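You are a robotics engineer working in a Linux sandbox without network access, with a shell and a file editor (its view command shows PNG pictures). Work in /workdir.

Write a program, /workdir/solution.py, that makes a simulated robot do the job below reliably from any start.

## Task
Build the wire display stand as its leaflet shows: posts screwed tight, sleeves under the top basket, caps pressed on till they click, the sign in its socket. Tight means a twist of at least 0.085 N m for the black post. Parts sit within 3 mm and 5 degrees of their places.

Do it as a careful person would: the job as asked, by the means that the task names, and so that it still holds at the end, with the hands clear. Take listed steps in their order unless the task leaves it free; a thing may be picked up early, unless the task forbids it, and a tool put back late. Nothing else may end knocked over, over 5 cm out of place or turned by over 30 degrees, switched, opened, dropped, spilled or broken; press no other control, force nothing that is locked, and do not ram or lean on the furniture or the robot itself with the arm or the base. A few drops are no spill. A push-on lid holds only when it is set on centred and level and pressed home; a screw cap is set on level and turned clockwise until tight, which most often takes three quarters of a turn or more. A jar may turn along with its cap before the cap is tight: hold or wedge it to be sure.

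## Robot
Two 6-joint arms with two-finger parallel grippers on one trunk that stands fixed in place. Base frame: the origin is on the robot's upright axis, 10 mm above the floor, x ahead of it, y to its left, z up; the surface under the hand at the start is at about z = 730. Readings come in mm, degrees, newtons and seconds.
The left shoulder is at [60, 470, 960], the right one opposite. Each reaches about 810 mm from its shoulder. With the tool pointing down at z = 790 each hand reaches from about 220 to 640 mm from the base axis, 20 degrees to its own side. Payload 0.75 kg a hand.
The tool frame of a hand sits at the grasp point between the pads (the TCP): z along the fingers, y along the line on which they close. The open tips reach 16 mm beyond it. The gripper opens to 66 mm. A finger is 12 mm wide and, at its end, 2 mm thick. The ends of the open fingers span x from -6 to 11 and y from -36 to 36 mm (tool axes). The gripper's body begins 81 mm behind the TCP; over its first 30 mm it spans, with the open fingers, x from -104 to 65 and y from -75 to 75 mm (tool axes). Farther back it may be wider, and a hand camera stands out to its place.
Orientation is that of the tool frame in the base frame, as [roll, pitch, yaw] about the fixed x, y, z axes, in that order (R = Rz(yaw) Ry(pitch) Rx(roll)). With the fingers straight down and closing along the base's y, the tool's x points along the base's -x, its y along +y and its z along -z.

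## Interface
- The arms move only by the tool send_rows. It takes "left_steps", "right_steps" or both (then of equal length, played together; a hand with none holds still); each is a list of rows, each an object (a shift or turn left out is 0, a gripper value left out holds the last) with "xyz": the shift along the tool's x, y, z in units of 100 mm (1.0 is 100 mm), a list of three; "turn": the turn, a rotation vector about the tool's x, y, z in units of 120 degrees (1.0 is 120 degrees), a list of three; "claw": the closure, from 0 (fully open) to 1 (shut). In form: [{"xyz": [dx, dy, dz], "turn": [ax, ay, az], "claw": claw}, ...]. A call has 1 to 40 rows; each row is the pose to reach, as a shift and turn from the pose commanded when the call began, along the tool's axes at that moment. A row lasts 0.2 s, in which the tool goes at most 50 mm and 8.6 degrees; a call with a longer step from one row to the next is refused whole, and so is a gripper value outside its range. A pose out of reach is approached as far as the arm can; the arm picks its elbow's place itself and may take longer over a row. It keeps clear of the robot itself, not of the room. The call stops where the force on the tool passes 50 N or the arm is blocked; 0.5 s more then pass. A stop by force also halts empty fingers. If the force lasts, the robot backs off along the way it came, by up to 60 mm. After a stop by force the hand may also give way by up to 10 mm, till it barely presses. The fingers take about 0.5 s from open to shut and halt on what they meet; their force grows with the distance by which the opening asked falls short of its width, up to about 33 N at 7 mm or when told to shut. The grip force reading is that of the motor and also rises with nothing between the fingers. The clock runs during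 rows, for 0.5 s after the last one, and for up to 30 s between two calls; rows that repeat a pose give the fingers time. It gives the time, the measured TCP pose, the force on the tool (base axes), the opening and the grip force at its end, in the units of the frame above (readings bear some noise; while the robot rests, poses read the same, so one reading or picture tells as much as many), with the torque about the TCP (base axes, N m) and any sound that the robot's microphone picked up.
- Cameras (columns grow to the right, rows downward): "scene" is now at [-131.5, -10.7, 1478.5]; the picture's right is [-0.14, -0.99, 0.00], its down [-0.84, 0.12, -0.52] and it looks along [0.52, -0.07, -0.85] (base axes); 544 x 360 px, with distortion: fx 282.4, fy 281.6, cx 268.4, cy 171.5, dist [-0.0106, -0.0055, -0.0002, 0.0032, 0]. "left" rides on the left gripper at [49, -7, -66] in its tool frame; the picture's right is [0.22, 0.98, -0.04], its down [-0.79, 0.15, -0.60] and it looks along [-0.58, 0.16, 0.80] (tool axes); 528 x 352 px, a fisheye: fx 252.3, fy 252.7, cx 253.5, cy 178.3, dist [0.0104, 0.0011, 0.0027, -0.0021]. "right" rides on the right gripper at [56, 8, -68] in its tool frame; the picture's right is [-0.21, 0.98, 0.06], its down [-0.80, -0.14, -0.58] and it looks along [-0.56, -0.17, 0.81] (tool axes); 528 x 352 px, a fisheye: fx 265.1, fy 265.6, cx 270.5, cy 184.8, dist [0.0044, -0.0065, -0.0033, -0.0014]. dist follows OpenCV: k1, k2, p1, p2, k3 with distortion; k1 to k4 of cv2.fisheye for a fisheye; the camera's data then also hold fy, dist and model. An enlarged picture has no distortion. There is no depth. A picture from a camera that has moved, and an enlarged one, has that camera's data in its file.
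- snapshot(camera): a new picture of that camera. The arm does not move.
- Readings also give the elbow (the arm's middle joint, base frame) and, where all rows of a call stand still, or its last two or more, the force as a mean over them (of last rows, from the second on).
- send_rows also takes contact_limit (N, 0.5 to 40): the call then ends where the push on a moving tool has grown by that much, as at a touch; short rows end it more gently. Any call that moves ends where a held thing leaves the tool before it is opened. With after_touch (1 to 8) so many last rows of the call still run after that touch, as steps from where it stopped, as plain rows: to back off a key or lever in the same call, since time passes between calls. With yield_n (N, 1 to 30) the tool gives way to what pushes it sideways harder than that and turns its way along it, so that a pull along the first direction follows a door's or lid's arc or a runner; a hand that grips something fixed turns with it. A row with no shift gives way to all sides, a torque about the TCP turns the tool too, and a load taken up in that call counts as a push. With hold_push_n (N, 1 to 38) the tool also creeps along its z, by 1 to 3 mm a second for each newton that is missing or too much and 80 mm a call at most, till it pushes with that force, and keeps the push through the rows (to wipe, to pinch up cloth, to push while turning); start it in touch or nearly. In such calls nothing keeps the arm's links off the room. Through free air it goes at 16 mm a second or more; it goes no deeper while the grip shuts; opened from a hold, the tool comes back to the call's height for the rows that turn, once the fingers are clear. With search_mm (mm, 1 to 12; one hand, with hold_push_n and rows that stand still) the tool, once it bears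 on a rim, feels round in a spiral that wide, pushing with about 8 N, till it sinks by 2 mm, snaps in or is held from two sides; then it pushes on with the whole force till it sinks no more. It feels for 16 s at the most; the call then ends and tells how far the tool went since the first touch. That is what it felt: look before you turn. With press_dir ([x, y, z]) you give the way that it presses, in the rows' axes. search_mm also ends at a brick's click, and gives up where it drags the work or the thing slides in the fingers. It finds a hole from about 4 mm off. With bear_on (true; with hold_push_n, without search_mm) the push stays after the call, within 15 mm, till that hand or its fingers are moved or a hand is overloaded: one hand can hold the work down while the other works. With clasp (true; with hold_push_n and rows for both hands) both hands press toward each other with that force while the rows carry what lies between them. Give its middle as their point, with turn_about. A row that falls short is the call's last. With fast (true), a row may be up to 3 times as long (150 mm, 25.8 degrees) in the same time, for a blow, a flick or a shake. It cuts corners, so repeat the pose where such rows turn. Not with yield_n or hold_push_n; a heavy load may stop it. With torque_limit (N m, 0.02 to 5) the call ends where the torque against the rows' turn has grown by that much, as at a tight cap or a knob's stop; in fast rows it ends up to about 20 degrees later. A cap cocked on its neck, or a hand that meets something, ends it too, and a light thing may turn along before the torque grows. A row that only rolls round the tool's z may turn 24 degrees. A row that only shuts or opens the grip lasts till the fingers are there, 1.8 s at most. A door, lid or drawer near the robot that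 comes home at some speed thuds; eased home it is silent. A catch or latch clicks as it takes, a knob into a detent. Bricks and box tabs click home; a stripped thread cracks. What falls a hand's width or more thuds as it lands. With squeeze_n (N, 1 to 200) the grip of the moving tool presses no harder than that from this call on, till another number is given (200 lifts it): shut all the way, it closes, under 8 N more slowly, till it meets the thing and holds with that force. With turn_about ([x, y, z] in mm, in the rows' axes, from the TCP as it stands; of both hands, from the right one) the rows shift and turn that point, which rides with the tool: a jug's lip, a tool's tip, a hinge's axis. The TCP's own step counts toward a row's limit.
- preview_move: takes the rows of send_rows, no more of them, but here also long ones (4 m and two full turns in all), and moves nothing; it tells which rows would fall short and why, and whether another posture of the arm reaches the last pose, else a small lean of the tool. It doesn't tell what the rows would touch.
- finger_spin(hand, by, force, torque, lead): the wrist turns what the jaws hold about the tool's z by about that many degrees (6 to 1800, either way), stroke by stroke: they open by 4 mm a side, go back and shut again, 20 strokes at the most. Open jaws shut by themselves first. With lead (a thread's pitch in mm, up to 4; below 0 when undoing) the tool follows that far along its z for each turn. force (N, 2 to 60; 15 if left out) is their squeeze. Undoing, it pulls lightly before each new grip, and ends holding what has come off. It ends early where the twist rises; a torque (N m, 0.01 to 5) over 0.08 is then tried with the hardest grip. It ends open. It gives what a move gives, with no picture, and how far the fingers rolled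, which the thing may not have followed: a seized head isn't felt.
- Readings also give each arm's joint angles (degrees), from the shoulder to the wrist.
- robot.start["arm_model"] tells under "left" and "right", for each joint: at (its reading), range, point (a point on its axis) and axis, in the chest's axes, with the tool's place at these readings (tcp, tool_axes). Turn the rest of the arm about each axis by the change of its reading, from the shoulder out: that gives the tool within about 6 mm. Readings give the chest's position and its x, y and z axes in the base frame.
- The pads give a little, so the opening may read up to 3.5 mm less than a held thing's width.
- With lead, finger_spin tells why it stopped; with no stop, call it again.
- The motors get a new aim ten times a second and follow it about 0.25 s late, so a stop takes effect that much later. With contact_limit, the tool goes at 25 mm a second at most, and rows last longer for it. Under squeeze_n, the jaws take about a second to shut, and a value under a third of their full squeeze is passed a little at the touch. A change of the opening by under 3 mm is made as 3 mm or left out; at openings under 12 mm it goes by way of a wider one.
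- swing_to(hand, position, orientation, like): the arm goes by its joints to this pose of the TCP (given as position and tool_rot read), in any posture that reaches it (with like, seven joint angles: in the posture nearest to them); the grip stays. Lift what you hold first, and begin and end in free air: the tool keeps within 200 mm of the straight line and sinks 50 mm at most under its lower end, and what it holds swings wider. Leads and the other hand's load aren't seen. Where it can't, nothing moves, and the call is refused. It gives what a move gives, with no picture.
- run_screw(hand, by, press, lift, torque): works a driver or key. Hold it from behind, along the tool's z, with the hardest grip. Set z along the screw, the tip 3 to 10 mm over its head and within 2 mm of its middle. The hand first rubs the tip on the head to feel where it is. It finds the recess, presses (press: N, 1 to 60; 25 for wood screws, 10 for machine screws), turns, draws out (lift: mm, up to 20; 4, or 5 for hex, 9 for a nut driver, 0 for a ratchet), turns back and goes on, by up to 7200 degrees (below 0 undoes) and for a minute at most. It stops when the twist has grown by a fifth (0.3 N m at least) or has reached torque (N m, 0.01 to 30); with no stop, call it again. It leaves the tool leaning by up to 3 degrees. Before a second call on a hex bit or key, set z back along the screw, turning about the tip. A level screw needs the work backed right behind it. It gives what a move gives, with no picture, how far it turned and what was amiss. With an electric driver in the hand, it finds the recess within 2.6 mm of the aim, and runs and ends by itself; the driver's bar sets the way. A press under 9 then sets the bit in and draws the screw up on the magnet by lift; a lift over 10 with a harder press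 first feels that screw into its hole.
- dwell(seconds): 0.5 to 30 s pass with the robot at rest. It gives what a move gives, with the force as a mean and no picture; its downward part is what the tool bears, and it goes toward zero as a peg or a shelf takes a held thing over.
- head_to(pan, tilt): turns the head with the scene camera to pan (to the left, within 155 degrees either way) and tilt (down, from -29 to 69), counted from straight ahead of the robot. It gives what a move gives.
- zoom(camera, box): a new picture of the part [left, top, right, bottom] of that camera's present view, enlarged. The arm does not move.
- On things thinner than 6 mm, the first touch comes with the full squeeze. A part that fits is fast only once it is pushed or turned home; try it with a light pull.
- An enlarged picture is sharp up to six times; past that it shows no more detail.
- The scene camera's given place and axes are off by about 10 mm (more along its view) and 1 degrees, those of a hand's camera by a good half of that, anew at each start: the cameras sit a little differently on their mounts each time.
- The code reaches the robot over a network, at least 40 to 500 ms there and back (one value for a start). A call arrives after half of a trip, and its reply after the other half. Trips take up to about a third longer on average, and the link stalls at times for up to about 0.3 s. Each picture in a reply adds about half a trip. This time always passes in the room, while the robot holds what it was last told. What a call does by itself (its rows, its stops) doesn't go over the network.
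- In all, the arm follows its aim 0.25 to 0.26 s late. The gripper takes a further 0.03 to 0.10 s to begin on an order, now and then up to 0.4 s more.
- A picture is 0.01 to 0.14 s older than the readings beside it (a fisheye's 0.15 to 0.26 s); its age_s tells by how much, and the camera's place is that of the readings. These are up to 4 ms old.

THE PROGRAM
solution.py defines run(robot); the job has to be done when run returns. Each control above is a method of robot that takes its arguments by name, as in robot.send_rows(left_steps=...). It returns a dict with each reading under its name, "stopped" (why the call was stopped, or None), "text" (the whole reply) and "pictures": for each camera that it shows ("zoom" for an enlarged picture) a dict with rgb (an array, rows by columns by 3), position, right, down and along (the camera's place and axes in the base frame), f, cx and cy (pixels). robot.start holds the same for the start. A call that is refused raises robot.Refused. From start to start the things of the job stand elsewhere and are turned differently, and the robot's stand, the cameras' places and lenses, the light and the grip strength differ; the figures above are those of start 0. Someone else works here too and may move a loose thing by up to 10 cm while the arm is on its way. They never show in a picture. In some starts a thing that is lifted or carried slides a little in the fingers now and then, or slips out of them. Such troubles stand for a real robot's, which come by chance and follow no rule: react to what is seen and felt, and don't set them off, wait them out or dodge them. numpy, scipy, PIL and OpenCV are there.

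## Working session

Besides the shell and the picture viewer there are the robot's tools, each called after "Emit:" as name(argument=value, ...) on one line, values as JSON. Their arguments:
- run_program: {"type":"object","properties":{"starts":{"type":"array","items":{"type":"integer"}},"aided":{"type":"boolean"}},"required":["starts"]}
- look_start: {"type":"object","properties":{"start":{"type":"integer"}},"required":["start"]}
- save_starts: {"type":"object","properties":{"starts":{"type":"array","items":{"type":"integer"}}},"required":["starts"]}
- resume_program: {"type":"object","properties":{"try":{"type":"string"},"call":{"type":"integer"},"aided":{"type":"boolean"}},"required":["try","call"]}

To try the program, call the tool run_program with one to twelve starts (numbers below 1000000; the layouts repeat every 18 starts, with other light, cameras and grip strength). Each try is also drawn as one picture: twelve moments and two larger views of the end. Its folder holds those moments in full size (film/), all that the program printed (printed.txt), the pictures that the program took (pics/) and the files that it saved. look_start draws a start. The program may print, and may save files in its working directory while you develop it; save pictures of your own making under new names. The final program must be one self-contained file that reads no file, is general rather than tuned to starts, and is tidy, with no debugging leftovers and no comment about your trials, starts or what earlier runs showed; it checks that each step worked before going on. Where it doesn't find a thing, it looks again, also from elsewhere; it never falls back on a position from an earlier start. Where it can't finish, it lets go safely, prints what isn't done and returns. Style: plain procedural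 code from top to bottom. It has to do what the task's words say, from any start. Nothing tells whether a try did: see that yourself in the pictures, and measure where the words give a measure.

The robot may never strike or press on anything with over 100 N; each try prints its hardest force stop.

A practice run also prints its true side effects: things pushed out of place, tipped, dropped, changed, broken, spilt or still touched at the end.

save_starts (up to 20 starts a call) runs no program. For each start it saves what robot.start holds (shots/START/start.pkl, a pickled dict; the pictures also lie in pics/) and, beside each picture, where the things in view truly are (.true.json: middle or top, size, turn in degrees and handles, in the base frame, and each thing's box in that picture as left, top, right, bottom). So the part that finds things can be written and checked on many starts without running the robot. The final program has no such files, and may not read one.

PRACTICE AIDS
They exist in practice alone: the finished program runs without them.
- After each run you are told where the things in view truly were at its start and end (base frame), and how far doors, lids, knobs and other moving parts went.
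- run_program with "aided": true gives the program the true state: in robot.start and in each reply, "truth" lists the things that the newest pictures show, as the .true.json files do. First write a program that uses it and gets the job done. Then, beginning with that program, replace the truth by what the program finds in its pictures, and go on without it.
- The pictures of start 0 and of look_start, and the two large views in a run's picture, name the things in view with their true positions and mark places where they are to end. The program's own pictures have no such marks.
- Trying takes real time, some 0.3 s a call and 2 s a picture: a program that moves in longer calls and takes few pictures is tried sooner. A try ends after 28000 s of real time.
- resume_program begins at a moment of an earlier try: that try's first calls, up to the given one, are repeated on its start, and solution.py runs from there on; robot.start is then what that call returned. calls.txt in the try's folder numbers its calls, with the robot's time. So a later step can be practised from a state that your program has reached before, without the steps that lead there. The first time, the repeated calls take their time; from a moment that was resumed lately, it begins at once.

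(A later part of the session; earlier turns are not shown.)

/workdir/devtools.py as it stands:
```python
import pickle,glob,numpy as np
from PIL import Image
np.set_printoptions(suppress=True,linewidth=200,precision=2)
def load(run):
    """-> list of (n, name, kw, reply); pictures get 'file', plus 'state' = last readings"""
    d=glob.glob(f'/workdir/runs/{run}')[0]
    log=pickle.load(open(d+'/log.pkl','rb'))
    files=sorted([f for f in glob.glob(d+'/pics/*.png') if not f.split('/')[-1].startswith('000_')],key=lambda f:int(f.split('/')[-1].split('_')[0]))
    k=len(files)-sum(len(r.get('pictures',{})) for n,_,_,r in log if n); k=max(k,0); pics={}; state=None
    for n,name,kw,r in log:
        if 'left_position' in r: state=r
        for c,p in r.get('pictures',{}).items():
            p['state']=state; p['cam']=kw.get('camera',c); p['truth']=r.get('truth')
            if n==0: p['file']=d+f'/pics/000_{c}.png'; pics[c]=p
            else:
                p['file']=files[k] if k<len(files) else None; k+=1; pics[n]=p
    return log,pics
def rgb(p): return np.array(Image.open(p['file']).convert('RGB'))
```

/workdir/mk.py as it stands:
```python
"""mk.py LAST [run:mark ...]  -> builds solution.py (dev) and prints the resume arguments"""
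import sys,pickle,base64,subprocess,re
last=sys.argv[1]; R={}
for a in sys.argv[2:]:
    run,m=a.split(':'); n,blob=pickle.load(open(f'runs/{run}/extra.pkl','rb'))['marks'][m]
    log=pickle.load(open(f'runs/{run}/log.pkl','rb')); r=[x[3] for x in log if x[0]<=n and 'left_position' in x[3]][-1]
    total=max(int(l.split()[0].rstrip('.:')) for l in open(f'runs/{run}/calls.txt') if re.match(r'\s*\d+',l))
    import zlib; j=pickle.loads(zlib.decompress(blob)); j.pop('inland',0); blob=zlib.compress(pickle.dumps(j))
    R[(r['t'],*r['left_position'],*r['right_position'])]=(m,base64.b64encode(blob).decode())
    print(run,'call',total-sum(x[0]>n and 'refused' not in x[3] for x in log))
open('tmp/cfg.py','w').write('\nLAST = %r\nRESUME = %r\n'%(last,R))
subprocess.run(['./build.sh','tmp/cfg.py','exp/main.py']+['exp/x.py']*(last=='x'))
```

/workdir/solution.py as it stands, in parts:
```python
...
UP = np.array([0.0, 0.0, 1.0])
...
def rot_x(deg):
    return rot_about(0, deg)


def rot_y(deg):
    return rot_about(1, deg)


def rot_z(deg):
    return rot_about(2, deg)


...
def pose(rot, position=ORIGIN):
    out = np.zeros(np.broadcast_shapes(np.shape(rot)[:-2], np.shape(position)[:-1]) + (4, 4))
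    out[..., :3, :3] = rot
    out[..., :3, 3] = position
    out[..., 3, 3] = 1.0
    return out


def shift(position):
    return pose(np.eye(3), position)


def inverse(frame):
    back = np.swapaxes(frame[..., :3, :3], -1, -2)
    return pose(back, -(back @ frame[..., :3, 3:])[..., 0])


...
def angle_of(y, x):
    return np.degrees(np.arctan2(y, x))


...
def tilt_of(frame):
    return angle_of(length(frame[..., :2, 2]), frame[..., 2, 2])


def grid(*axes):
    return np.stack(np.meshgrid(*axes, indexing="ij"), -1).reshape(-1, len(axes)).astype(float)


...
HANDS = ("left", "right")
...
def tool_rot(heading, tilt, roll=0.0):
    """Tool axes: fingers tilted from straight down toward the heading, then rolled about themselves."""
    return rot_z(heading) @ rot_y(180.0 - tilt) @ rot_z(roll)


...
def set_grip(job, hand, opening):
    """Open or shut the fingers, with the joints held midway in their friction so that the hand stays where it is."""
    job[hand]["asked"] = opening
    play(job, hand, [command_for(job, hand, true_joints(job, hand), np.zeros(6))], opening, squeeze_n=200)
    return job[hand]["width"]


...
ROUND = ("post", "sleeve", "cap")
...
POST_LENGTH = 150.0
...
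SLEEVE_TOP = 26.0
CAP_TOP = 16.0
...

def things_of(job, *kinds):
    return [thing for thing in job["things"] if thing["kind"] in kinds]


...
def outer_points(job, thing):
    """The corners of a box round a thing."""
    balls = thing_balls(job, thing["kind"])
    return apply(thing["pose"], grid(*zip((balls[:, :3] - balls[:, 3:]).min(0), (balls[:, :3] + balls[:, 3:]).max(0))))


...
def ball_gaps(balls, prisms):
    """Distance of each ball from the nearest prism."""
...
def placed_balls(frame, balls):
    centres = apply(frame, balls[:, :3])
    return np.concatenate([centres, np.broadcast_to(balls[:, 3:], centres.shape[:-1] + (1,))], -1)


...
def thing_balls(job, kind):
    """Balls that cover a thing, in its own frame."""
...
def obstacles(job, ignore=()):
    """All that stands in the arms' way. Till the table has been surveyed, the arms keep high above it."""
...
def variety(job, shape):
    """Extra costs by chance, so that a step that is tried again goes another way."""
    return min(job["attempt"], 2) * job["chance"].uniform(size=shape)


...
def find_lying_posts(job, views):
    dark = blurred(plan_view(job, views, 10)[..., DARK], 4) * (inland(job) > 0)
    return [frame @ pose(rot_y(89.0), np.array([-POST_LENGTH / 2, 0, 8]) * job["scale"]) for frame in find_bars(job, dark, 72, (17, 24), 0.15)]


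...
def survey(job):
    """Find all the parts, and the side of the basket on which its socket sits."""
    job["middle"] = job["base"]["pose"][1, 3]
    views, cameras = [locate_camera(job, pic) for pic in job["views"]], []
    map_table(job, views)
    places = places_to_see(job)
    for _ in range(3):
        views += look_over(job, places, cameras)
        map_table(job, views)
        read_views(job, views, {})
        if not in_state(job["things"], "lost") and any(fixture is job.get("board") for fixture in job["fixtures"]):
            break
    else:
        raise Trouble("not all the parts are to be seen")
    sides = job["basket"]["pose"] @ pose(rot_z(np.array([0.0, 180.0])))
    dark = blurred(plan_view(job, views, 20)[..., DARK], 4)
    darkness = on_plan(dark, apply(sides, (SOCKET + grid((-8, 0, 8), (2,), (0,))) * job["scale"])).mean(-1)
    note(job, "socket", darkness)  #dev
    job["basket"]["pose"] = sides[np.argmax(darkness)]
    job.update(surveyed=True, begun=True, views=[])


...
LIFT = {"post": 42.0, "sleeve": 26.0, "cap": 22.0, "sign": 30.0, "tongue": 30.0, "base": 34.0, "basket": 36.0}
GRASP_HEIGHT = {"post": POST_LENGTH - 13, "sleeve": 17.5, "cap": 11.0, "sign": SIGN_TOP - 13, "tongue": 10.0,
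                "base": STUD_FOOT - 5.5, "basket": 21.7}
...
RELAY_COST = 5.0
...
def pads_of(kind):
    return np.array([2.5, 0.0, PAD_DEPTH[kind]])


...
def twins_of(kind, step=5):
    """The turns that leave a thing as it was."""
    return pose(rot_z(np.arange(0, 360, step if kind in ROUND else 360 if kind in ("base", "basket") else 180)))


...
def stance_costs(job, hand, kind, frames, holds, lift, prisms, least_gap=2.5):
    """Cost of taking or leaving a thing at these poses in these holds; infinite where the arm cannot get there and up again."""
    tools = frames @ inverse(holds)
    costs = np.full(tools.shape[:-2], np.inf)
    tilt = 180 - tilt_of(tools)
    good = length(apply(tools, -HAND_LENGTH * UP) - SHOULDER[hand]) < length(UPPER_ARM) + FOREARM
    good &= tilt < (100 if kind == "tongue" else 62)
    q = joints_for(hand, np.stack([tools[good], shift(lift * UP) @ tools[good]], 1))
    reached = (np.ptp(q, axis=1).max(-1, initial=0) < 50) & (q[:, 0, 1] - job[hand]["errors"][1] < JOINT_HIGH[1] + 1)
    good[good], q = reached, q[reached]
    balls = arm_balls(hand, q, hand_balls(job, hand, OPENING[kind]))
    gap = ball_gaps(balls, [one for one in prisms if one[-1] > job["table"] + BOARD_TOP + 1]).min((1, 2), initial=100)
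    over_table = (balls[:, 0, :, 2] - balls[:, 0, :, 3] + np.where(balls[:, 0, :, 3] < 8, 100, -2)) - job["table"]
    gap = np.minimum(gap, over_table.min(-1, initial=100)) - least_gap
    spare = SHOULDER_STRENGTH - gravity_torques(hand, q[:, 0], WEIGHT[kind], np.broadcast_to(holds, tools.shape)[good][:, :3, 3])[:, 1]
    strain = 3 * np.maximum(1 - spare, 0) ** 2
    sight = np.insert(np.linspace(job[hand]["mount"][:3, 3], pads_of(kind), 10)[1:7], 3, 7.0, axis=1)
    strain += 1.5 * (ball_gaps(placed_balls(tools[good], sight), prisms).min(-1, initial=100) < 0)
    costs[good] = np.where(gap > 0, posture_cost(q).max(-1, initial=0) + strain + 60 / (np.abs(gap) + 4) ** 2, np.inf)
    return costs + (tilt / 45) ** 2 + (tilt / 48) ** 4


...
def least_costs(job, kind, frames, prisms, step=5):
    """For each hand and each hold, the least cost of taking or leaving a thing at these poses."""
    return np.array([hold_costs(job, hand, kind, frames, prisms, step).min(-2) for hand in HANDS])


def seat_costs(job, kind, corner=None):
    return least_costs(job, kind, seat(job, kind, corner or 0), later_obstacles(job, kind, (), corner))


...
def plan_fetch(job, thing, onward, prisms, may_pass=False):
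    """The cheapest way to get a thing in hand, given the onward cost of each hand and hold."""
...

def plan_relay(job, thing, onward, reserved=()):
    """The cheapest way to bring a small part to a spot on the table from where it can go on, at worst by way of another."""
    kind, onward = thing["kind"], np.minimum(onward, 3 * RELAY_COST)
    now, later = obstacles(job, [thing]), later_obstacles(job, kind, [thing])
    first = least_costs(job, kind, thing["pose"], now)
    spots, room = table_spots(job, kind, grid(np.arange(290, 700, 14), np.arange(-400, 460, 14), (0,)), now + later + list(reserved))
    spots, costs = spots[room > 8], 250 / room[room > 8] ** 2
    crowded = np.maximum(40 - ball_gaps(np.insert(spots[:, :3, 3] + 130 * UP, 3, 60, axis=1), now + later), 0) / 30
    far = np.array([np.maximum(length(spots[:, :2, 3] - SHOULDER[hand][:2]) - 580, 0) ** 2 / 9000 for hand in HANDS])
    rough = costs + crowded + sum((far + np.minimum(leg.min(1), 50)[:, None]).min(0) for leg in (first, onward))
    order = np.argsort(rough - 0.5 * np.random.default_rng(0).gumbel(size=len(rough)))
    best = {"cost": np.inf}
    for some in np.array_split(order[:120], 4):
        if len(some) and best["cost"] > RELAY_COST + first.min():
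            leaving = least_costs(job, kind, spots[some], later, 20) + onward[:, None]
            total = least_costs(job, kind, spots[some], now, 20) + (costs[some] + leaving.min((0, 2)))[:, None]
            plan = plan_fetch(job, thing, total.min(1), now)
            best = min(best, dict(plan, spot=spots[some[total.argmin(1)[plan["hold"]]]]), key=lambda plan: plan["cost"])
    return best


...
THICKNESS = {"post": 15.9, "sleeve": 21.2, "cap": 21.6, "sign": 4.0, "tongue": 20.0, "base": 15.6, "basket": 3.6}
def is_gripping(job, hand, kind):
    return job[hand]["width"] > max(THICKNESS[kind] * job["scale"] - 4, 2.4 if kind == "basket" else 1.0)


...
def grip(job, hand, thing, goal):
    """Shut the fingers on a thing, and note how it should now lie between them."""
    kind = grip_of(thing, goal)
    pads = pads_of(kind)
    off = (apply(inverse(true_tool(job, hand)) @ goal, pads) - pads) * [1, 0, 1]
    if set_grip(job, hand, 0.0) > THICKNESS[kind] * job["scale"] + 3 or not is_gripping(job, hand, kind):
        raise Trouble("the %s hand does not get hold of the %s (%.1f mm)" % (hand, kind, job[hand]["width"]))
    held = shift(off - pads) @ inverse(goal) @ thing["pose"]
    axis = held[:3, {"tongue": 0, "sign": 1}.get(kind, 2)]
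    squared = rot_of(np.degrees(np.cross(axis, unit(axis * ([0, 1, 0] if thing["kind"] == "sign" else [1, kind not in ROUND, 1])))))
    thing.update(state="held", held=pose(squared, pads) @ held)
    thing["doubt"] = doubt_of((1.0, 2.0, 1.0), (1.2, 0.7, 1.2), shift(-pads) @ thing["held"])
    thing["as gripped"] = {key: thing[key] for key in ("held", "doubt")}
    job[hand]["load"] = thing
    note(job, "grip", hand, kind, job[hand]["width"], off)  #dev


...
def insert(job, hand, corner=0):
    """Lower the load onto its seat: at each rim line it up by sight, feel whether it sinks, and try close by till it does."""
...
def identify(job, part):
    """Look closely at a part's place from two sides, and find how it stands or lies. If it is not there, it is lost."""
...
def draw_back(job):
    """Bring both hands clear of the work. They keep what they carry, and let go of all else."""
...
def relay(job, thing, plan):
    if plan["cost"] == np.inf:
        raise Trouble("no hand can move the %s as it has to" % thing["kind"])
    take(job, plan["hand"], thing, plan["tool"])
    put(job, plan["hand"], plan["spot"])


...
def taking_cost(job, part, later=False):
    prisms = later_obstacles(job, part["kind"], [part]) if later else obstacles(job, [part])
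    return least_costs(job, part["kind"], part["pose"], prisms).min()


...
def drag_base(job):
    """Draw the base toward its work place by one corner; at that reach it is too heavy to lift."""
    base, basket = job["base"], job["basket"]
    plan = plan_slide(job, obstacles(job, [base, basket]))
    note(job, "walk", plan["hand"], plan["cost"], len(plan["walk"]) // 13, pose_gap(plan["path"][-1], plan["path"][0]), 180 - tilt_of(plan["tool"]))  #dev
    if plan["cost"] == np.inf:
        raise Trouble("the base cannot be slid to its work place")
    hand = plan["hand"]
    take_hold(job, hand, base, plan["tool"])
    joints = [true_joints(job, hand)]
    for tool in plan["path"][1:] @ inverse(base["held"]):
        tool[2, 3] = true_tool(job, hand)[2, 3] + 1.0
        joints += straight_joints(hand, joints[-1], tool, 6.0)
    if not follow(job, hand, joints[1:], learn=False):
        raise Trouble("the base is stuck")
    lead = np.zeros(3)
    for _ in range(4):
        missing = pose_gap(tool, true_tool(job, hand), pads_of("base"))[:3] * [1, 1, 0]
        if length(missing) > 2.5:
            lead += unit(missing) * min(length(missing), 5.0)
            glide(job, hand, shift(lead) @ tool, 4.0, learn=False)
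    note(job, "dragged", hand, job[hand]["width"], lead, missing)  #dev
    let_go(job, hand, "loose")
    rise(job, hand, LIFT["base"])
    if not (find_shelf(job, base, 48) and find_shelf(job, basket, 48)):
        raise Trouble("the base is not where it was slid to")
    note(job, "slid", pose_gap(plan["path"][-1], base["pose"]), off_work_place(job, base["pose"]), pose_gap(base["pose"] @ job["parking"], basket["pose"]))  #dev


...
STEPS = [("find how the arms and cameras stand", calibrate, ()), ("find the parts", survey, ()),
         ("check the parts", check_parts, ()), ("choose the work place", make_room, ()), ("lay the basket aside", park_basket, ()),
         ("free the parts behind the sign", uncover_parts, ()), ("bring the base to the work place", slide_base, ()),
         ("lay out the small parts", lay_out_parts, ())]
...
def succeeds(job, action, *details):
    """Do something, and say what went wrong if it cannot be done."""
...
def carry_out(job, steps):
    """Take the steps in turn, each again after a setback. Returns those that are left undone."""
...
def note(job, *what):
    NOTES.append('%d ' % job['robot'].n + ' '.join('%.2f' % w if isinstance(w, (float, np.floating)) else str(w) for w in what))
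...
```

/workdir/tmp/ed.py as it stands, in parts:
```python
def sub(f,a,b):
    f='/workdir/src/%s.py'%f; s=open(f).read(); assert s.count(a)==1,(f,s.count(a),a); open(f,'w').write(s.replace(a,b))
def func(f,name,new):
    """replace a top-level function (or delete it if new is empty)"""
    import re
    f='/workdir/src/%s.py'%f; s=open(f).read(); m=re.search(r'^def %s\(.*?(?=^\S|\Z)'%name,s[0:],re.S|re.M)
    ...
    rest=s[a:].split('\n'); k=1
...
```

```bash
cd /workdir/tmp && cat > e1.py <<'EOF'
from ed import *
sub('shapes','''def things_of(job, *kinds):''','''def lying_pose(job, kind):
    """How a round part lies on its side, with its middle over the origin and its top toward x."""
    top, tilt, height = {"post": (POST_LENGTH, 89.0, 8.0), "sleeve": (SLEEVE_TOP, 99.3, 14.2), "cap": (CAP_TOP, 90.0, 10.8)}[kind]
    return pose(rot_y(tilt), np.array([-top / 2, 0, height]) * job["scale"])


def things_of(job, *kinds):''')
sub('survey','''[frame @ pose(rot_y(89.0), np.array([-POST_LENGTH / 2, 0, 8]) * job["scale"]) for frame''','''[frame @ lying_pose(job, "post") for frame''')
sub('plan','''    return costs + (tilt / 45) ** 2 + (tilt / 48) ** 4
''','''    return costs + (tilt / 45) ** 2 + (tilt / 48) ** 4 + 60 * tools[..., 2, 1] ** 2 * (kind in ROUND) * (tilt_of(frames) > 45)
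''')
sub('plan','''def plan_relay(job, thing, onward, reserved=()):''','''def plan_laying(job, part, now, later):
    """The cheapest way to lay a part that is upside down, or lies the wrong way round, with its top toward a hand."""
    kind, tilts = part["kind"], np.arange(-180, 180, 6)
    middle = -lying_pose(job, kind)[0, 3]
    heights = middle + (GRASP_HEIGHT[kind] * job["scale"] - middle) * np.clip(1.5 * np.cos(np.radians(tilts)), -1, 1)
    holds = shift(pads_of(kind)) @ inverse(pose(tool_rot(0.0, tilts), np.outer(heights, UP)))
    places = grid(np.arange(330, 640, 15), np.arange(-400, 460, 15), np.arange(0, 360, 30))
    spots = pose(rot_z(places[:, 2]), np.insert(places[:, :2], 2, job["table"], axis=1)) @ lying_pose(job, kind)
    room = np.minimum(ball_gaps(placed_balls(spots, thing_balls(job, kind)), [one for one in later if one[-1] > job["table"] + 1]),
                      placed_balls(inverse(job["corner"]) @ spots, thing_balls(job, kind))[..., :2].min(-1) - 40).min(-1)
    spots = job["chance"].permutation(spots[room > min(30, room.max() - 10)])[:300]
    onward = least_costs(job, kind, spots, later, 180).min((0, 2))
    twins, plans = part["pose"] @ twins_of(kind), []
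    for hand in HANDS:
        leaving = stance_costs(job, hand, kind, spots[:, None, None] @ twins_of(kind, 180)[:, None], holds, LIFT[kind], now)
        leaving = leaving.min(1) + onward[:, None]
        costs = stance_costs(job, hand, kind, twins[:, None], holds, LIFT[kind], now) + leaving.min(0)
        twin, hold = np.unravel_index(np.argmin(costs + variety(job, costs.shape)), costs.shape)
        plans.append({"cost": costs.min() + RELAY_COST, "hand": hand, "tool": twins[twin] @ inverse(holds[hold]),
                      "spot": spots[leaving[:, hold].argmin()]})
    return min(plans, key=lambda plan: plan["cost"])


def plan_relay(job, thing, onward, reserved=()):''')
sub('plan','''    first = least_costs(job, kind, thing["pose"], now)
    spots, room''','''    first = least_costs(job, kind, thing["pose"], now)
    if first.min() > 3 * RELAY_COST and tilt_of(thing["pose"]) > 45:
        return plan_laying(job, thing, now, now + later + list(reserved))
    spots, room''')
sub('skills','''    if set_grip(job, hand, 0.0) > THICKNESS[kind] * job["scale"] + 3 or not is_gripping(job, hand, kind):''',
'''    by_flange = kind == "sleeve" and goal[:3, 2] @ thing["pose"][:3, 2] > -0.3
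    if set_grip(job, hand, 0.0) > THICKNESS[kind] * job["scale"] + 3 + 6 * by_flange or not is_gripping(job, hand, kind):''')
sub('steps','''    for _ in range(3):
        plan = plan_fetch(job, thing, onward''','''    for _ in range(4):
        plan = plan_fetch(job, thing, onward''')
EOF
python e1.py; cat off.py | head -70; cat > ../exp/x.py <<'EOF'


def experiment(job):
    carry_out(job, STEPS[2:5])
    def truth(part):
        job["robot"].snapshot(camera="scene")
        c = outer_points(job, part).mean(0)
        note(job, "STATE", part["kind"], part["state"], c, tilt_of(part["pose"]), angle_of(part["pose"][1, 2], part["pose"][0, 2]))
    def upset(job, part, flipped):
        kind, tilts = part["kind"], np.arange(-180, 180, 6)
        middle = -lying_pose(job, kind)[0, 3]
        heights = middle + (GRASP_HEIGHT[kind] * job["scale"] - middle) * np.clip(1.5 * np.cos(np.radians(tilts)), -1, 1)
        holds = shift(pads_of(kind)) @ inverse(pose(tool_rot(0.0, tilts), np.outer(heights, UP)))
        places = grid(np.arange(330, 640, 15), np.arange(-400, 460, 15), (-30, 0, 30))
        now = obstacles(job, [part])
        spots = pose(rot_z(places[:, 2]), np.insert(places[:, :2], 2, job["table"], axis=1)) @ (pose(rot_x(180.0), 2 * middle * UP) if flipped else lying_pose(job, kind))
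        room = np.minimum(ball_gaps(placed_balls(spots, thing_balls(job, kind)), [one for one in now if one[-1] > job["table"] + 1]),
                      placed_balls(inverse(job["corner"]) @ spots, thing_balls(job, kind))[..., :2].min(-1) - 40).min(-1)
        spots = job["chance"].permutation(spots[room > min(30, room.max() - 10)])[:200]
        twins, plans = part["pose"] @ twins_of(kind), []
        for hand in HANDS:
            leaving = stance_costs(job, hand, kind, spots[:, None, None] @ twins_of(kind, 180)[:, None], holds, LIFT[kind], now).min(1)
            costs = stance_costs(job, hand, kind, twins[:, None], holds, LIFT[kind], now) + leaving.min(0)
            twin, hold = np.unravel_index(np.argmin(costs), costs.shape)
            plans.append({"cost": costs.min(), "hand": hand, "tool": twins[twin] @ inverse(holds[hold]), "spot": spots[leaving[:, hold].argmin()]})
        plan = min(plans, key=lambda plan: plan["cost"])
        note(job, "UPSET", kind, flipped, plan["hand"], plan["cost"], plan["spot"][:3, 3])
        relay(job, part, plan)
        truth(part)
    def mend(job, part):
        for _ in range(3):
            part = ([p for p in things_of(job, part["kind"]) if tilt_of(p["pose"]) > 45] + [part])[0]
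            if tilt_of(part["pose"]) < 45: return
            plan = plan_relay(job, part, seat_costs(job, part["kind"], 0))
            note(job, "MEND", part["kind"], plan.get("hand"), plan["cost"], plan.get("spot", np.eye(4))[:3, 3])
            relay(job, part, plan)
            truth(part)
    for kind, flipped in (("cap", True), ("sleeve", False), ("post", False), ("sleeve", True)):
        part = min(things_of(job, kind), key=lambda part: taking_cost(job, part))
        job["attempt"] = 0
        if not (succeeds(job, upset, part, False) and (not flipped or succeeds(job, upset, part, True))):
            succeeds(job, recover); succeeds(job, empty_hands)
        else:
            identify(job, part); truth(part)
        for attempt in range(3):
            job["attempt"] = attempt
            if (not attempt or succeeds(job, recover)) and succeeds(job, empty_hands) and succeeds(job, mend, part):
                print(kind, flipped, "mended", attempt); break
        else:
            print(kind, flipped, "FAILED")
        job["troubles"] = 0
    draw_back(job)
EOF
cd .. && python mk.py x && cd tmp && python names.py ../solution.py | grep -v 'unused local'
```

```text
import os; os.environ['OMP_NUM_THREADS']='1'
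import sys,pickle,zlib,glob,time,json
sys.path.insert(0,'/workdir')
import devtools, lib
from lib import *
from PIL import Image
np.set_printoptions(suppress=True,linewidth=200,precision=2,legacy='1.25')
lib.note=lambda job,*a: print(*['%.2f'%w if isinstance(w,(float,np.floating)) else w for w in a]) if job.get('verbose',1) else None
def load_job(run,mark=None,views=True):
    d=glob.glob(f'/workdir/runs/{run}')[0]
    ex=pickle.load(open(d+'/extra.pkl','rb'))
    n,blob=ex['marks'][mark or list(ex['marks'])[-1]]
    job=pickle.loads(zlib.decompress(blob)); job['views']=[]; job['n']=n
    for h in HANDS: job[h]['lens']['rgb']=np.zeros(job[h]['lens']['shape'],np.uint8)
    log,files=devtools.load(run)
    job['log']=log; job['ex']=ex
    def pic(k):
        p=dict(ex['pics'][k]); p.setdefault('other arm',np.zeros((0,4))); p['rgb']=devtools.rgb(files[k]); return locate_camera(job,p)
    job['pic']=pic
    if views: job['views']=[pic(k) for k,p in ex['pics'].items() if p.get('model')=='fisheye' and k<=n]
    return job
def truths(job,upto=None):
    out=[]
    for n,name,kw,r in job['log']:
        if upto and n>upto: break
        for t in r.get('truth') or []:
            if 'centre' in t and not any(o['name']==t['name'] and np.allclose(o['centre'],t['centre'],atol=3) for o in out): out.append(t)
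    return out
def save(ims,cols=3,name='/workdir/tmp/s.png',w=None):
    ims=[np.dstack([i]*3) if i.ndim==2 else i for i in ims]
    ims=[np.clip(i*255,0,255).astype(np.uint8) if i.dtype!=np.uint8 else i for i in ims]
    if w: ims=[cv2.resize(i,(w,int(i.shape[0]*w/i.shape[1])),interpolation=cv2.INTER_AREA) for i in ims]
    h=max(i.shape[0] for i in ims); w=max(i.shape[1] for i in ims)
    W=np.zeros((h*((len(ims)+cols-1)//cols),w*cols,3),np.uint8)
    for j,i in enumerate(ims): W[j//cols*h:,j%cols*w:][:i.shape[0],:i.shape[1]]=i
    Image.fromarray(W).save(name)
def overlay(p,last=None):
    im=p['rgb'].copy()
    for px,good,sw in p.get('dbg',[])[-(last or 99):]:
        for q,g in zip(px,good): cv2.circle(im,(int(q[0]*8),int(q[1]*8)),8,(0,255,0) if g else (255,0,255),-1,shift=3)
    cv2.putText(im,'%d %s'%(p['n'],p['hand'][0]),(4,20),0,0.7,(255,255,0),2)
    return im
NAMES={'base':'stand base','basket':'top basket','sign':'price sign','post':'black post','sleeve':'tapered sleeve','cap':'post cap'}
def check(job,T):
    o={}
    for t in job['things']:
        c=np.array([u['centre'][:2] for u in T if u['name']==NAMES[t['kind']]]); d=t['pose'][:2,3]-c; o.setdefault(t['kind'],[]).append(d[np.argmin(length(d))])
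    return ' '.join('%s%s'%(k,np.round(length(np.array(v))).astype(int)) for k,v in o.items())
def draw_plan(job,k=0.55,extra=()):
    W,H=int(1200*k),int(540*k); im=np.full((H,W,3),255,np.uint8)
    px=lambda p:(int((660-p[1])*k),int((790-p[0])*k))
    for sy in (470,-470): cv2.circle(im,px((60,sy)),int(568*k),(0,200,0),1)
    cv2.polylines(im,[np.array([px(apply(job['corner'],p)) for p in ([600,0,0],[0,0,0],[0,1200,0])])],False,(0,0,255),1)
    def dp(p,col):
        cx,cy,c,s,hx,hy,r,b,t=p
        if hx==0: cv2.circle(im,px((cx,cy)),int(r*k),col,-1)
        else: cv2.polylines(im,[np.array([px((cx+c*hx*a-s*hy*b,cy+s*hx*a+c*hy*b)) for a,b in ((1,1),(1,-1),(-1,-1),(-1,1))])],True,col,1)
    for p in [q for f in job['fixtures'] for q in fixture_prisms(f)]: dp(p,(220,140,0))
    for t in job['things']:
        for p in thing_prisms(job,t['kind'],t['pose']): dp(p,{'cap':(255,0,0),'sleeve':(150,150,150),'sign':(255,0,0),'basket':(200,0,200)}.get(t['kind'],(0,0,0)))
    for kind,fr,col in extra:
        for p in thing_prisms(job,kind,fr): dp(p,col)
    cv2.rectangle(im,(0,0),(W-1,H-1),(0,0,0),1)
    return im

def state_at(job,n):
    """arms' readings as at call n"""
    for k,name,kw,r in job['log']:
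        if n-12<=k<=n and 'left_position' in r: note_readings(job,r)
def truth_at(job,n,w):
unused top: ['_', 'fit_part', 'leaflet']
dups ['run', 'take_picture']
```

Emit:
run_program(starts=[200,201,202,203,204,206], aided=true)

```text
start 200: the program ran to its end; ended at 695 s after 458 calls; force stops 0; side effects: none; picture: runs/058_start200/film.png
truly, at the start (base frame, mm): stand base middle [644.0, 149.0, 769.0], turned -80.0 degrees; top basket middle [458.0, 157.0, 748.0], turned -90.0 degrees; price sign middle [548.0, -42.0, 777.0], turned -78.0 degrees; tapered sleeve middle [324.0, 61.0, 749.0], turned 34.0 degrees; tapered sleeve middle [314.0, -127.0, 749.0], turned -161.0 degrees; tapered sleeve middle [422.0, -174.0, 749.0], turned -42.0 degrees; tapered sleeve middle [530.0, -142.0, 749.0], turned 17.0 degrees; black post middle [511.0, 418.0, 814.0], turned 32.0 degrees; post cap middle [341.0, -87.0, 744.0], turned 177.0 degrees; black post middle [562.0, 401.0, 814.0], turned -151.0 degrees; black post middle [614.0, 384.0, 814.0], turned -13.0 degrees; post cap middle [356.0, -166.0, 744.0], turned -5.0 degrees; black post middle [666.0, 368.0, 814.0], turned 30.0 degrees; post cap middle [665.0, -146.0, 744.0], turned -178.0 degrees; cork parts board middle [469.0, -59.0, 745.0], turned -78.0 degrees; desk lamp middle [535.0, -419.0, 1124.0], turned -123.0 degrees
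truly, at the end (base frame, mm): stand base middle [644.0, 149.0, 769.0], turned -80.0 degrees; top basket middle [624.0, 147.0, 789.0], turned -169.0 degrees; price sign middle [548.0, -42.0, 777.0], turned -78.0 degrees; tapered sleeve middle [324.0, 61.0, 749.0], turned 34.0 degrees; black post middle [511.0, 418.0, 814.0], turned 32.0 degrees; post cap middle [371.0, -49.0, 748.0], turned -60.0 degrees; black post middle [382.0, 386.0, 810.0], turned -135.0 degrees; black post middle [614.0, 384.0, 814.0], turned -13.0 degrees; black post middle [666.0, 368.0, 814.0], turned 30.0 degrees; desk lamp middle [535.0, -419.0, 1124.0], turned -123.0 degrees; desk lamp switch middle [571.0, -498.0, 918.0], slid to -0.0 (shut 0.0, open 2.0); post holder middle [588.0, 393.0, 752.0], turned -108.0 degrees; ink pad lid middle [456.0, -704.0, 909.0], turned to -0.0 degrees (shut 0.0, open 175.0); cork parts board middle [469.0, -59.0, 745.0], turned -78.0 degrees; red tray middle [413.0, 656.0, 742.0], turned -119.0 degrees
truly, parts that move: desk lamp switch slides from 0 (shut) to 2 (open) mm: -0 at the start, -0 to -0 on the way, -0 at the end; ink pad lid turns from 0 (shut) to 175 (open) degrees: -0 at the start, -0 to -0 on the way, -0 at the end
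cap True mended 0
Setback: no hand can move the sleeve as it has to.
sleeve False mended 0
post False mended 0
Setback: no hand can move the sleeve as it has to.
sleeve True mended 0
real 675 s, cpu 96 s

start 201: the program ran to its end; ended at 565 s after 408 calls; force stops 0; side effects: none; picture: runs/058_start201/film.png
truly, at the start (base frame, mm): stand base middle [589.0, 102.0, 770.0], turned 78.0 degrees; top basket middle [398.0, 102.0, 749.0], turned -86.0 degrees; price sign middle [513.0, -143.0, 778.0], turned -97.0 degrees; tapered sleeve middle [617.0, -114.0, 750.0], turned -45.0 degrees; tapered sleeve middle [306.0, -103.0, 750.0], turned -62.0 degrees; tapered sleeve middle [392.0, -217.0, 750.0], turned -173.0 degrees; tapered sleeve middle [590.0, -203.0, 750.0], turned 126.0 degrees; black post middle [405.0, 336.0, 813.0], turned -8.0 degrees; post cap middle [443.0, -166.0, 749.0], turned 122.0 degrees; black post middle [453.0, 356.0, 813.0], turned 26.0 degrees; post cap middle [546.0, -64.0, 745.0], turned 93.0 degrees; black post middle [501.0, 376.0, 813.0], turned -40.0 degrees; post cap middle [417.0, -131.0, 749.0], turned 4.0 degrees; black post middle [550.0, 396.0, 813.0], turned -144.0 degrees; post cap middle [318.0, -195.0, 745.0], turned -94.0 degrees; cork parts board middle [436.0, -134.0, 746.0], turned -97.0 degrees
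truly, at the end (base frame, mm): stand base middle [589.0, 102.0, 770.0], turned 78.0 degrees; top basket middle [593.0, 102.0, 789.0], turned -11.0 degrees; price sign middle [513.0, -143.0, 778.0], turned -97.0 degrees; tapered sleeve middle [617.0, -114.0, 750.0], turned -45.0 degrees; tapered sleeve middle [306.0, -103.0, 750.0], turned -62.0 degrees; black post middle [406.0, 336.0, 813.0], turned -8.0 degrees; black post middle [454.0, 356.0, 813.0], turned 26.0 degrees; post cap middle [546.0, -64.0, 745.0], turned 93.0 degrees; black post middle [502.0, 377.0, 813.0], turned -39.0 degrees; post cap middle [417.0, -131.0, 749.0], turned 4.0 degrees; black post middle [335.0, 273.0, 809.0], turned 112.0 degrees; desk lamp middle [484.0, -443.0, 1126.0], turned -148.0 degrees; desk lamp switch middle [483.0, -529.0, 920.0], slid to -0.0 (shut 0.0, open 2.0); post holder middle [478.0, 367.0, 753.0], turned -67.0 degrees; red tray middle [419.0, 521.0, 743.0], turned -50.0 degrees; cork parts board middle [436.0, -134.0, 746.0], turned -97.0 degrees
truly, parts that move: desk lamp switch slides from 0 (shut) to 2 (open) mm: -0 at the start, -0 to -0 on the way, -0 at the end
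Setback: the left hand cannot set the cap down as it holds it.
Setback: the left hand cannot set the cap down as it holds it.
Setback: the left hand cannot set the cap down as it holds it.
cap True FAILED
Setback: no hand can move the sleeve as it has to.
Setback: the left hand cannot set the cap down as it holds it.
Setback: the left hand cannot set the cap down as it holds it.
Setback: the left hand cannot set the cap down as it holds it.
Setback: the left hand cannot set the cap down as it holds it.
sleeve False FAILED
post False mended 0
Setback: no hand can move the sleeve as it has to.
sleeve True mended 0
real 649 s, cpu 103 s

start 202: the program ran to its end; ended at 583 s after 351 calls; force stops 0; side effects: none; picture: runs/058_start202/film.png
truly, at the start (base frame, mm): stand base middle [592.0, 39.0, 763.0], turned -95.0 degrees; top basket middle [394.0, 22.0, 743.0], turned -87.0 degrees; price sign middle [527.0, -217.0, 771.0], turned -93.0 degrees; tapered sleeve middle [388.0, -295.0, 744.0], turned -63.0 degrees; tapered sleeve middle [663.0, -217.0, 744.0], turned -164.0 degrees; tapered sleeve middle [323.0, -246.0, 744.0], turned -85.0 degrees; tapered sleeve middle [466.0, -303.0, 744.0], turned 105.0 degrees; black post middle [438.0, 242.0, 807.0], turned -179.0 degrees; post cap middle [320.0, -297.0, 739.0], turned 75.0 degrees; black post middle [481.0, 273.0, 807.0], turned -145.0 degrees; post cap middle [315.0, -170.0, 739.0], turned -172.0 degrees; black post middle [523.0, 304.0, 807.0], turned -42.0 degrees; post cap middle [623.0, -137.0, 739.0], turned 118.0 degrees; black post middle [566.0, 335.0, 807.0], turned -60.0 degrees; post cap middle [643.0, -278.0, 739.0], turned -109.0 degrees; cork parts board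 middle [449.0, -214.0, 740.0], turned -93.0 degrees
truly, at the end (base frame, mm): 
truly, parts that move: desk lamp switch slides from 0 (shut) to 2 (open) mm: -0 at the start, -0 to -0 on the way, -0 at the end; ink pad lid turns from 0 (shut) to 175 (open) degrees: -0 at the start, -0 to -0 on the way, -0 at the end
Setback: no hand can move the cap as it has to.
Setback: the basket is nowhere to be seen.
Setback: no hand can move the cap as it has to.
cap True FAILED
Setback: no hand can move the sleeve as it has to.
sleeve False mended 0
Setback: no hand can move the post as it has to.
post False mended 0
Setback: no hand can move the sleeve as it has to.
sleeve True mended 0
real 565 s, cpu 110 s

start 203: the program ran to its end; ended at 602 s after 462 calls; force stops 0; side effects: none; picture: runs/058_start203/film.png
truly, at the start (base frame, mm): stand base middle [605.0, -51.0, 775.0], turned -80.0 degrees; top basket middle [426.0, -1.0, 754.0], turned -77.0 degrees; price sign middle [542.0, -268.0, 783.0], turned -100.0 degrees; tapered sleeve middle [462.0, -346.0, 755.0], turned 83.0 degrees; tapered sleeve middle [684.0, -296.0, 755.0], turned 65.0 degrees; tapered sleeve middle [488.0, -147.0, 755.0], turned -148.0 degrees; tapered sleeve middle [325.0, -326.0, 755.0], turned 180.0 degrees; black post middle [514.0, 192.0, 818.0], turned -165.0 degrees; post cap middle [568.0, -334.0, 750.0], turned -104.0 degrees; black post middle [567.0, 190.0, 818.0], turned -83.0 degrees; post cap middle [396.0, -345.0, 750.0], turned 24.0 degrees; black post middle [620.0, 188.0, 818.0], turned -84.0 degrees; post cap middle [425.0, -157.0, 750.0], turned -3.0 degrees; black post middle [673.0, 185.0, 818.0], turned 165.0 degrees; post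 cap middle [617.0, -278.0, 750.0], turned 30.0 degrees; cork parts board middle [466.0, -254.0, 751.0], turned -100.0 degrees
truly, at the end (base frame, mm): stand base middle [605.0, -51.0, 775.0], turned -80.0 degrees; top basket middle [587.0, -55.0, 794.0], turned -170.0 degrees; price sign middle [542.0, -268.0, 783.0], turned -100.0 degrees; tapered sleeve middle [462.0, -346.0, 755.0], turned 83.0 degrees; tapered sleeve middle [684.0, -296.0, 755.0], turned 65.0 degrees; tapered sleeve middle [488.0, -147.0, 755.0], turned -148.0 degrees; tapered sleeve middle [325.0, -326.0, 755.0], turned 180.0 degrees; black post middle [372.0, -147.0, 815.0], turned 32.0 degrees; post cap middle [568.0, -334.0, 750.0], turned -104.0 degrees; black post middle [566.0, 191.0, 818.0], turned -84.0 degrees; post cap middle [396.0, -345.0, 750.0], turned 24.0 degrees; black post middle [619.0, 188.0, 818.0], turned -84.0 degrees; post cap middle [330.0, -189.0, 750.0], turned -11.0 degrees; black post middle [671.0, 186.0, 818.0], turned 165.0 degrees; post cap middle [617.0, -278.0, 750.0], turned 30.0 degrees; red tray middle [438.0, 415.0, 748.0], turned -96.0 degrees
cap True mended 0
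Setback: no hand can move the sleeve as it has to.
sleeve False mended 0
post False mended 0
Setback: no hand can move the sleeve as it has to.
sleeve True mended 0
real 636 s, cpu 106 s

start 204: the program ran to its end; ended at 700 s after 460 calls; force stops 0; side effects: none; picture: runs/058_start204/film.png
truly, at the start (base frame, mm): stand base middle [602.0, 71.0, 762.0], turned -87.0 degrees; top basket middle [431.0, 77.0, 742.0], turned 100.0 degrees; price sign middle [576.0, -156.0, 770.0], turned -103.0 degrees; tapered sleeve middle [354.0, -165.0, 743.0], turned -109.0 degrees; tapered sleeve middle [412.0, -214.0, 743.0], turned 171.0 degrees; tapered sleeve middle [685.0, -139.0, 743.0], turned 128.0 degrees; tapered sleeve middle [420.0, -268.0, 743.0], turned -163.0 degrees; black post middle [414.0, 351.0, 805.0], turned 29.0 degrees; post cap middle [360.0, -111.0, 738.0], turned 45.0 degrees; black post middle [454.0, 318.0, 805.0], turned -62.0 degrees; post cap middle [366.0, -270.0, 738.0], turned 82.0 degrees; black post middle [494.0, 285.0, 805.0], turned 71.0 degrees; post cap middle [536.0, -234.0, 738.0], turned -126.0 degrees; black post middle [534.0, 252.0, 805.0], turned -17.0 degrees; post cap middle [340.0, 38.0, 738.0], turned 117.0 degrees; post holder middle [474.0, 301.0, 746.0], turned -129.0 degrees
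truly, at the end (base frame, mm): stand base middle [602.0, 71.0, 762.0], turned -87.0 degrees; top basket middle [584.0, 71.0, 782.0], turned -176.0 degrees; price sign middle [576.0, -156.0, 770.0], turned -103.0 degrees; tapered sleeve middle [354.0, -165.0, 743.0], turned -109.0 degrees; tapered sleeve middle [412.0, -214.0, 743.0], turned 171.0 degrees; tapered sleeve middle [685.0, -139.0, 743.0], turned 128.0 degrees; black post middle [414.0, 351.0, 805.0], turned 29.0 degrees; post cap middle [360.0, -111.0, 738.0], turned 45.0 degrees; black post middle [454.0, 318.0, 805.0], turned -62.0 degrees; black post middle [494.0, 285.0, 805.0], turned 71.0 degrees; black post middle [344.0, 218.0, 801.0], turned -121.0 degrees; post cap middle [370.0, 261.0, 738.0], turned 111.0 degrees; post holder middle [474.0, 301.0, 746.0], turned -129.0 degrees; red tray middle [355.0, 492.0, 736.0], turned -114.0 degrees; desk lamp middle [595.0, -478.0, 1118.0], turned -110.0 degrees; cork parts board middle [500.0, -139.0, 739.0], turned -103.0 degrees
truly, parts that move: desk lamp switch slides from 0 (shut) to 2 (open) mm: -0 at the start, -0 to -0 on the way, -0 at the end
Setback: the left hand does not get hold of the basket (1.9 mm).
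Setback: no hand can move the cap as it has to.
cap True mended 0
Setback: no hand can move the sleeve as it has to.
sleeve False mended 0
post False mended 0
Setback: no hand can move the sleeve as it has to.
sleeve True mended 0
real 702 s, cpu 127 s

start 206: the program ran to its end; ended at 647 s after 496 calls; force stops 0; side effects: none; picture: runs/058_start206/film.png
truly, at the start (base frame, mm): stand base middle [624.0, -133.0, 774.0], turned -98.0 degrees; top basket middle [451.0, -102.0, 753.0], turned -94.0 degrees; price sign middle [555.0, -322.0, 782.0], turned -98.0 degrees; tapered sleeve middle [342.0, -285.0, 754.0], turned 75.0 degrees; tapered sleeve middle [489.0, -424.0, 754.0], turned 49.0 degrees; tapered sleeve middle [653.0, -294.0, 754.0], turned 147.0 degrees; tapered sleeve middle [643.0, -354.0, 754.0], turned 114.0 degrees; black post middle [444.0, 99.0, 817.0], turned -13.0 degrees; post cap middle [562.0, -371.0, 753.0], turned -111.0 degrees; black post middle [495.0, 86.0, 817.0], turned -84.0 degrees; post cap middle [344.0, -398.0, 749.0], turned -33.0 degrees; black post middle [546.0, 74.0, 817.0], turned -103.0 degrees; post cap middle [348.0, -140.0, 749.0], turned -101.0 degrees; black post middle [597.0, 62.0, 817.0], turned 24.0 degrees; post cap middle [559.0, -432.0, 749.0], turned -43.0 degrees; post holder middle [521.0, 80.0, 757.0], turned -103.0 degrees
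truly, at the end (base frame, mm): stand base middle [624.0, -133.0, 774.0], turned -98.0 degrees; top basket middle [603.0, -130.0, 793.0], turned 172.0 degrees; price sign middle [555.0, -322.0, 782.0], turned -98.0 degrees; tapered sleeve middle [342.0, -285.0, 754.0], turned 75.0 degrees; tapered sleeve middle [489.0, -424.0, 754.0], turned 49.0 degrees; tapered sleeve middle [653.0, -294.0, 754.0], turned 147.0 degrees; tapered sleeve middle [643.0, -354.0, 754.0], turned 114.0 degrees; black post middle [459.0, 158.0, 817.0], turned -30.0 degrees; post cap middle [562.0, -371.0, 753.0], turned -111.0 degrees; black post middle [504.0, 133.0, 817.0], turned -84.0 degrees; post cap middle [344.0, -398.0, 749.0], turned -33.0 degrees; black post middle [550.0, 106.0, 817.0], turned -120.0 degrees; post cap middle [345.0, -191.0, 749.0], turned -96.0 degrees; black post middle [595.0, 79.0, 817.0], turned 7.0 degrees; post cap middle [559.0, -432.0, 749.0], turned -43.0 degrees; red tray middle [447.0, 385.0, 748.0], turned -81.0 degrees
cap True mended 0
Setback: no hand can move the sleeve as it has to.
sleeve False mended 0
Setback: no hand can move the post as it has to.
post False mended 0
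Setback: no hand can move the sleeve as it has to.
sleeve True mended 0
real 670 s, cpu 122 s
```

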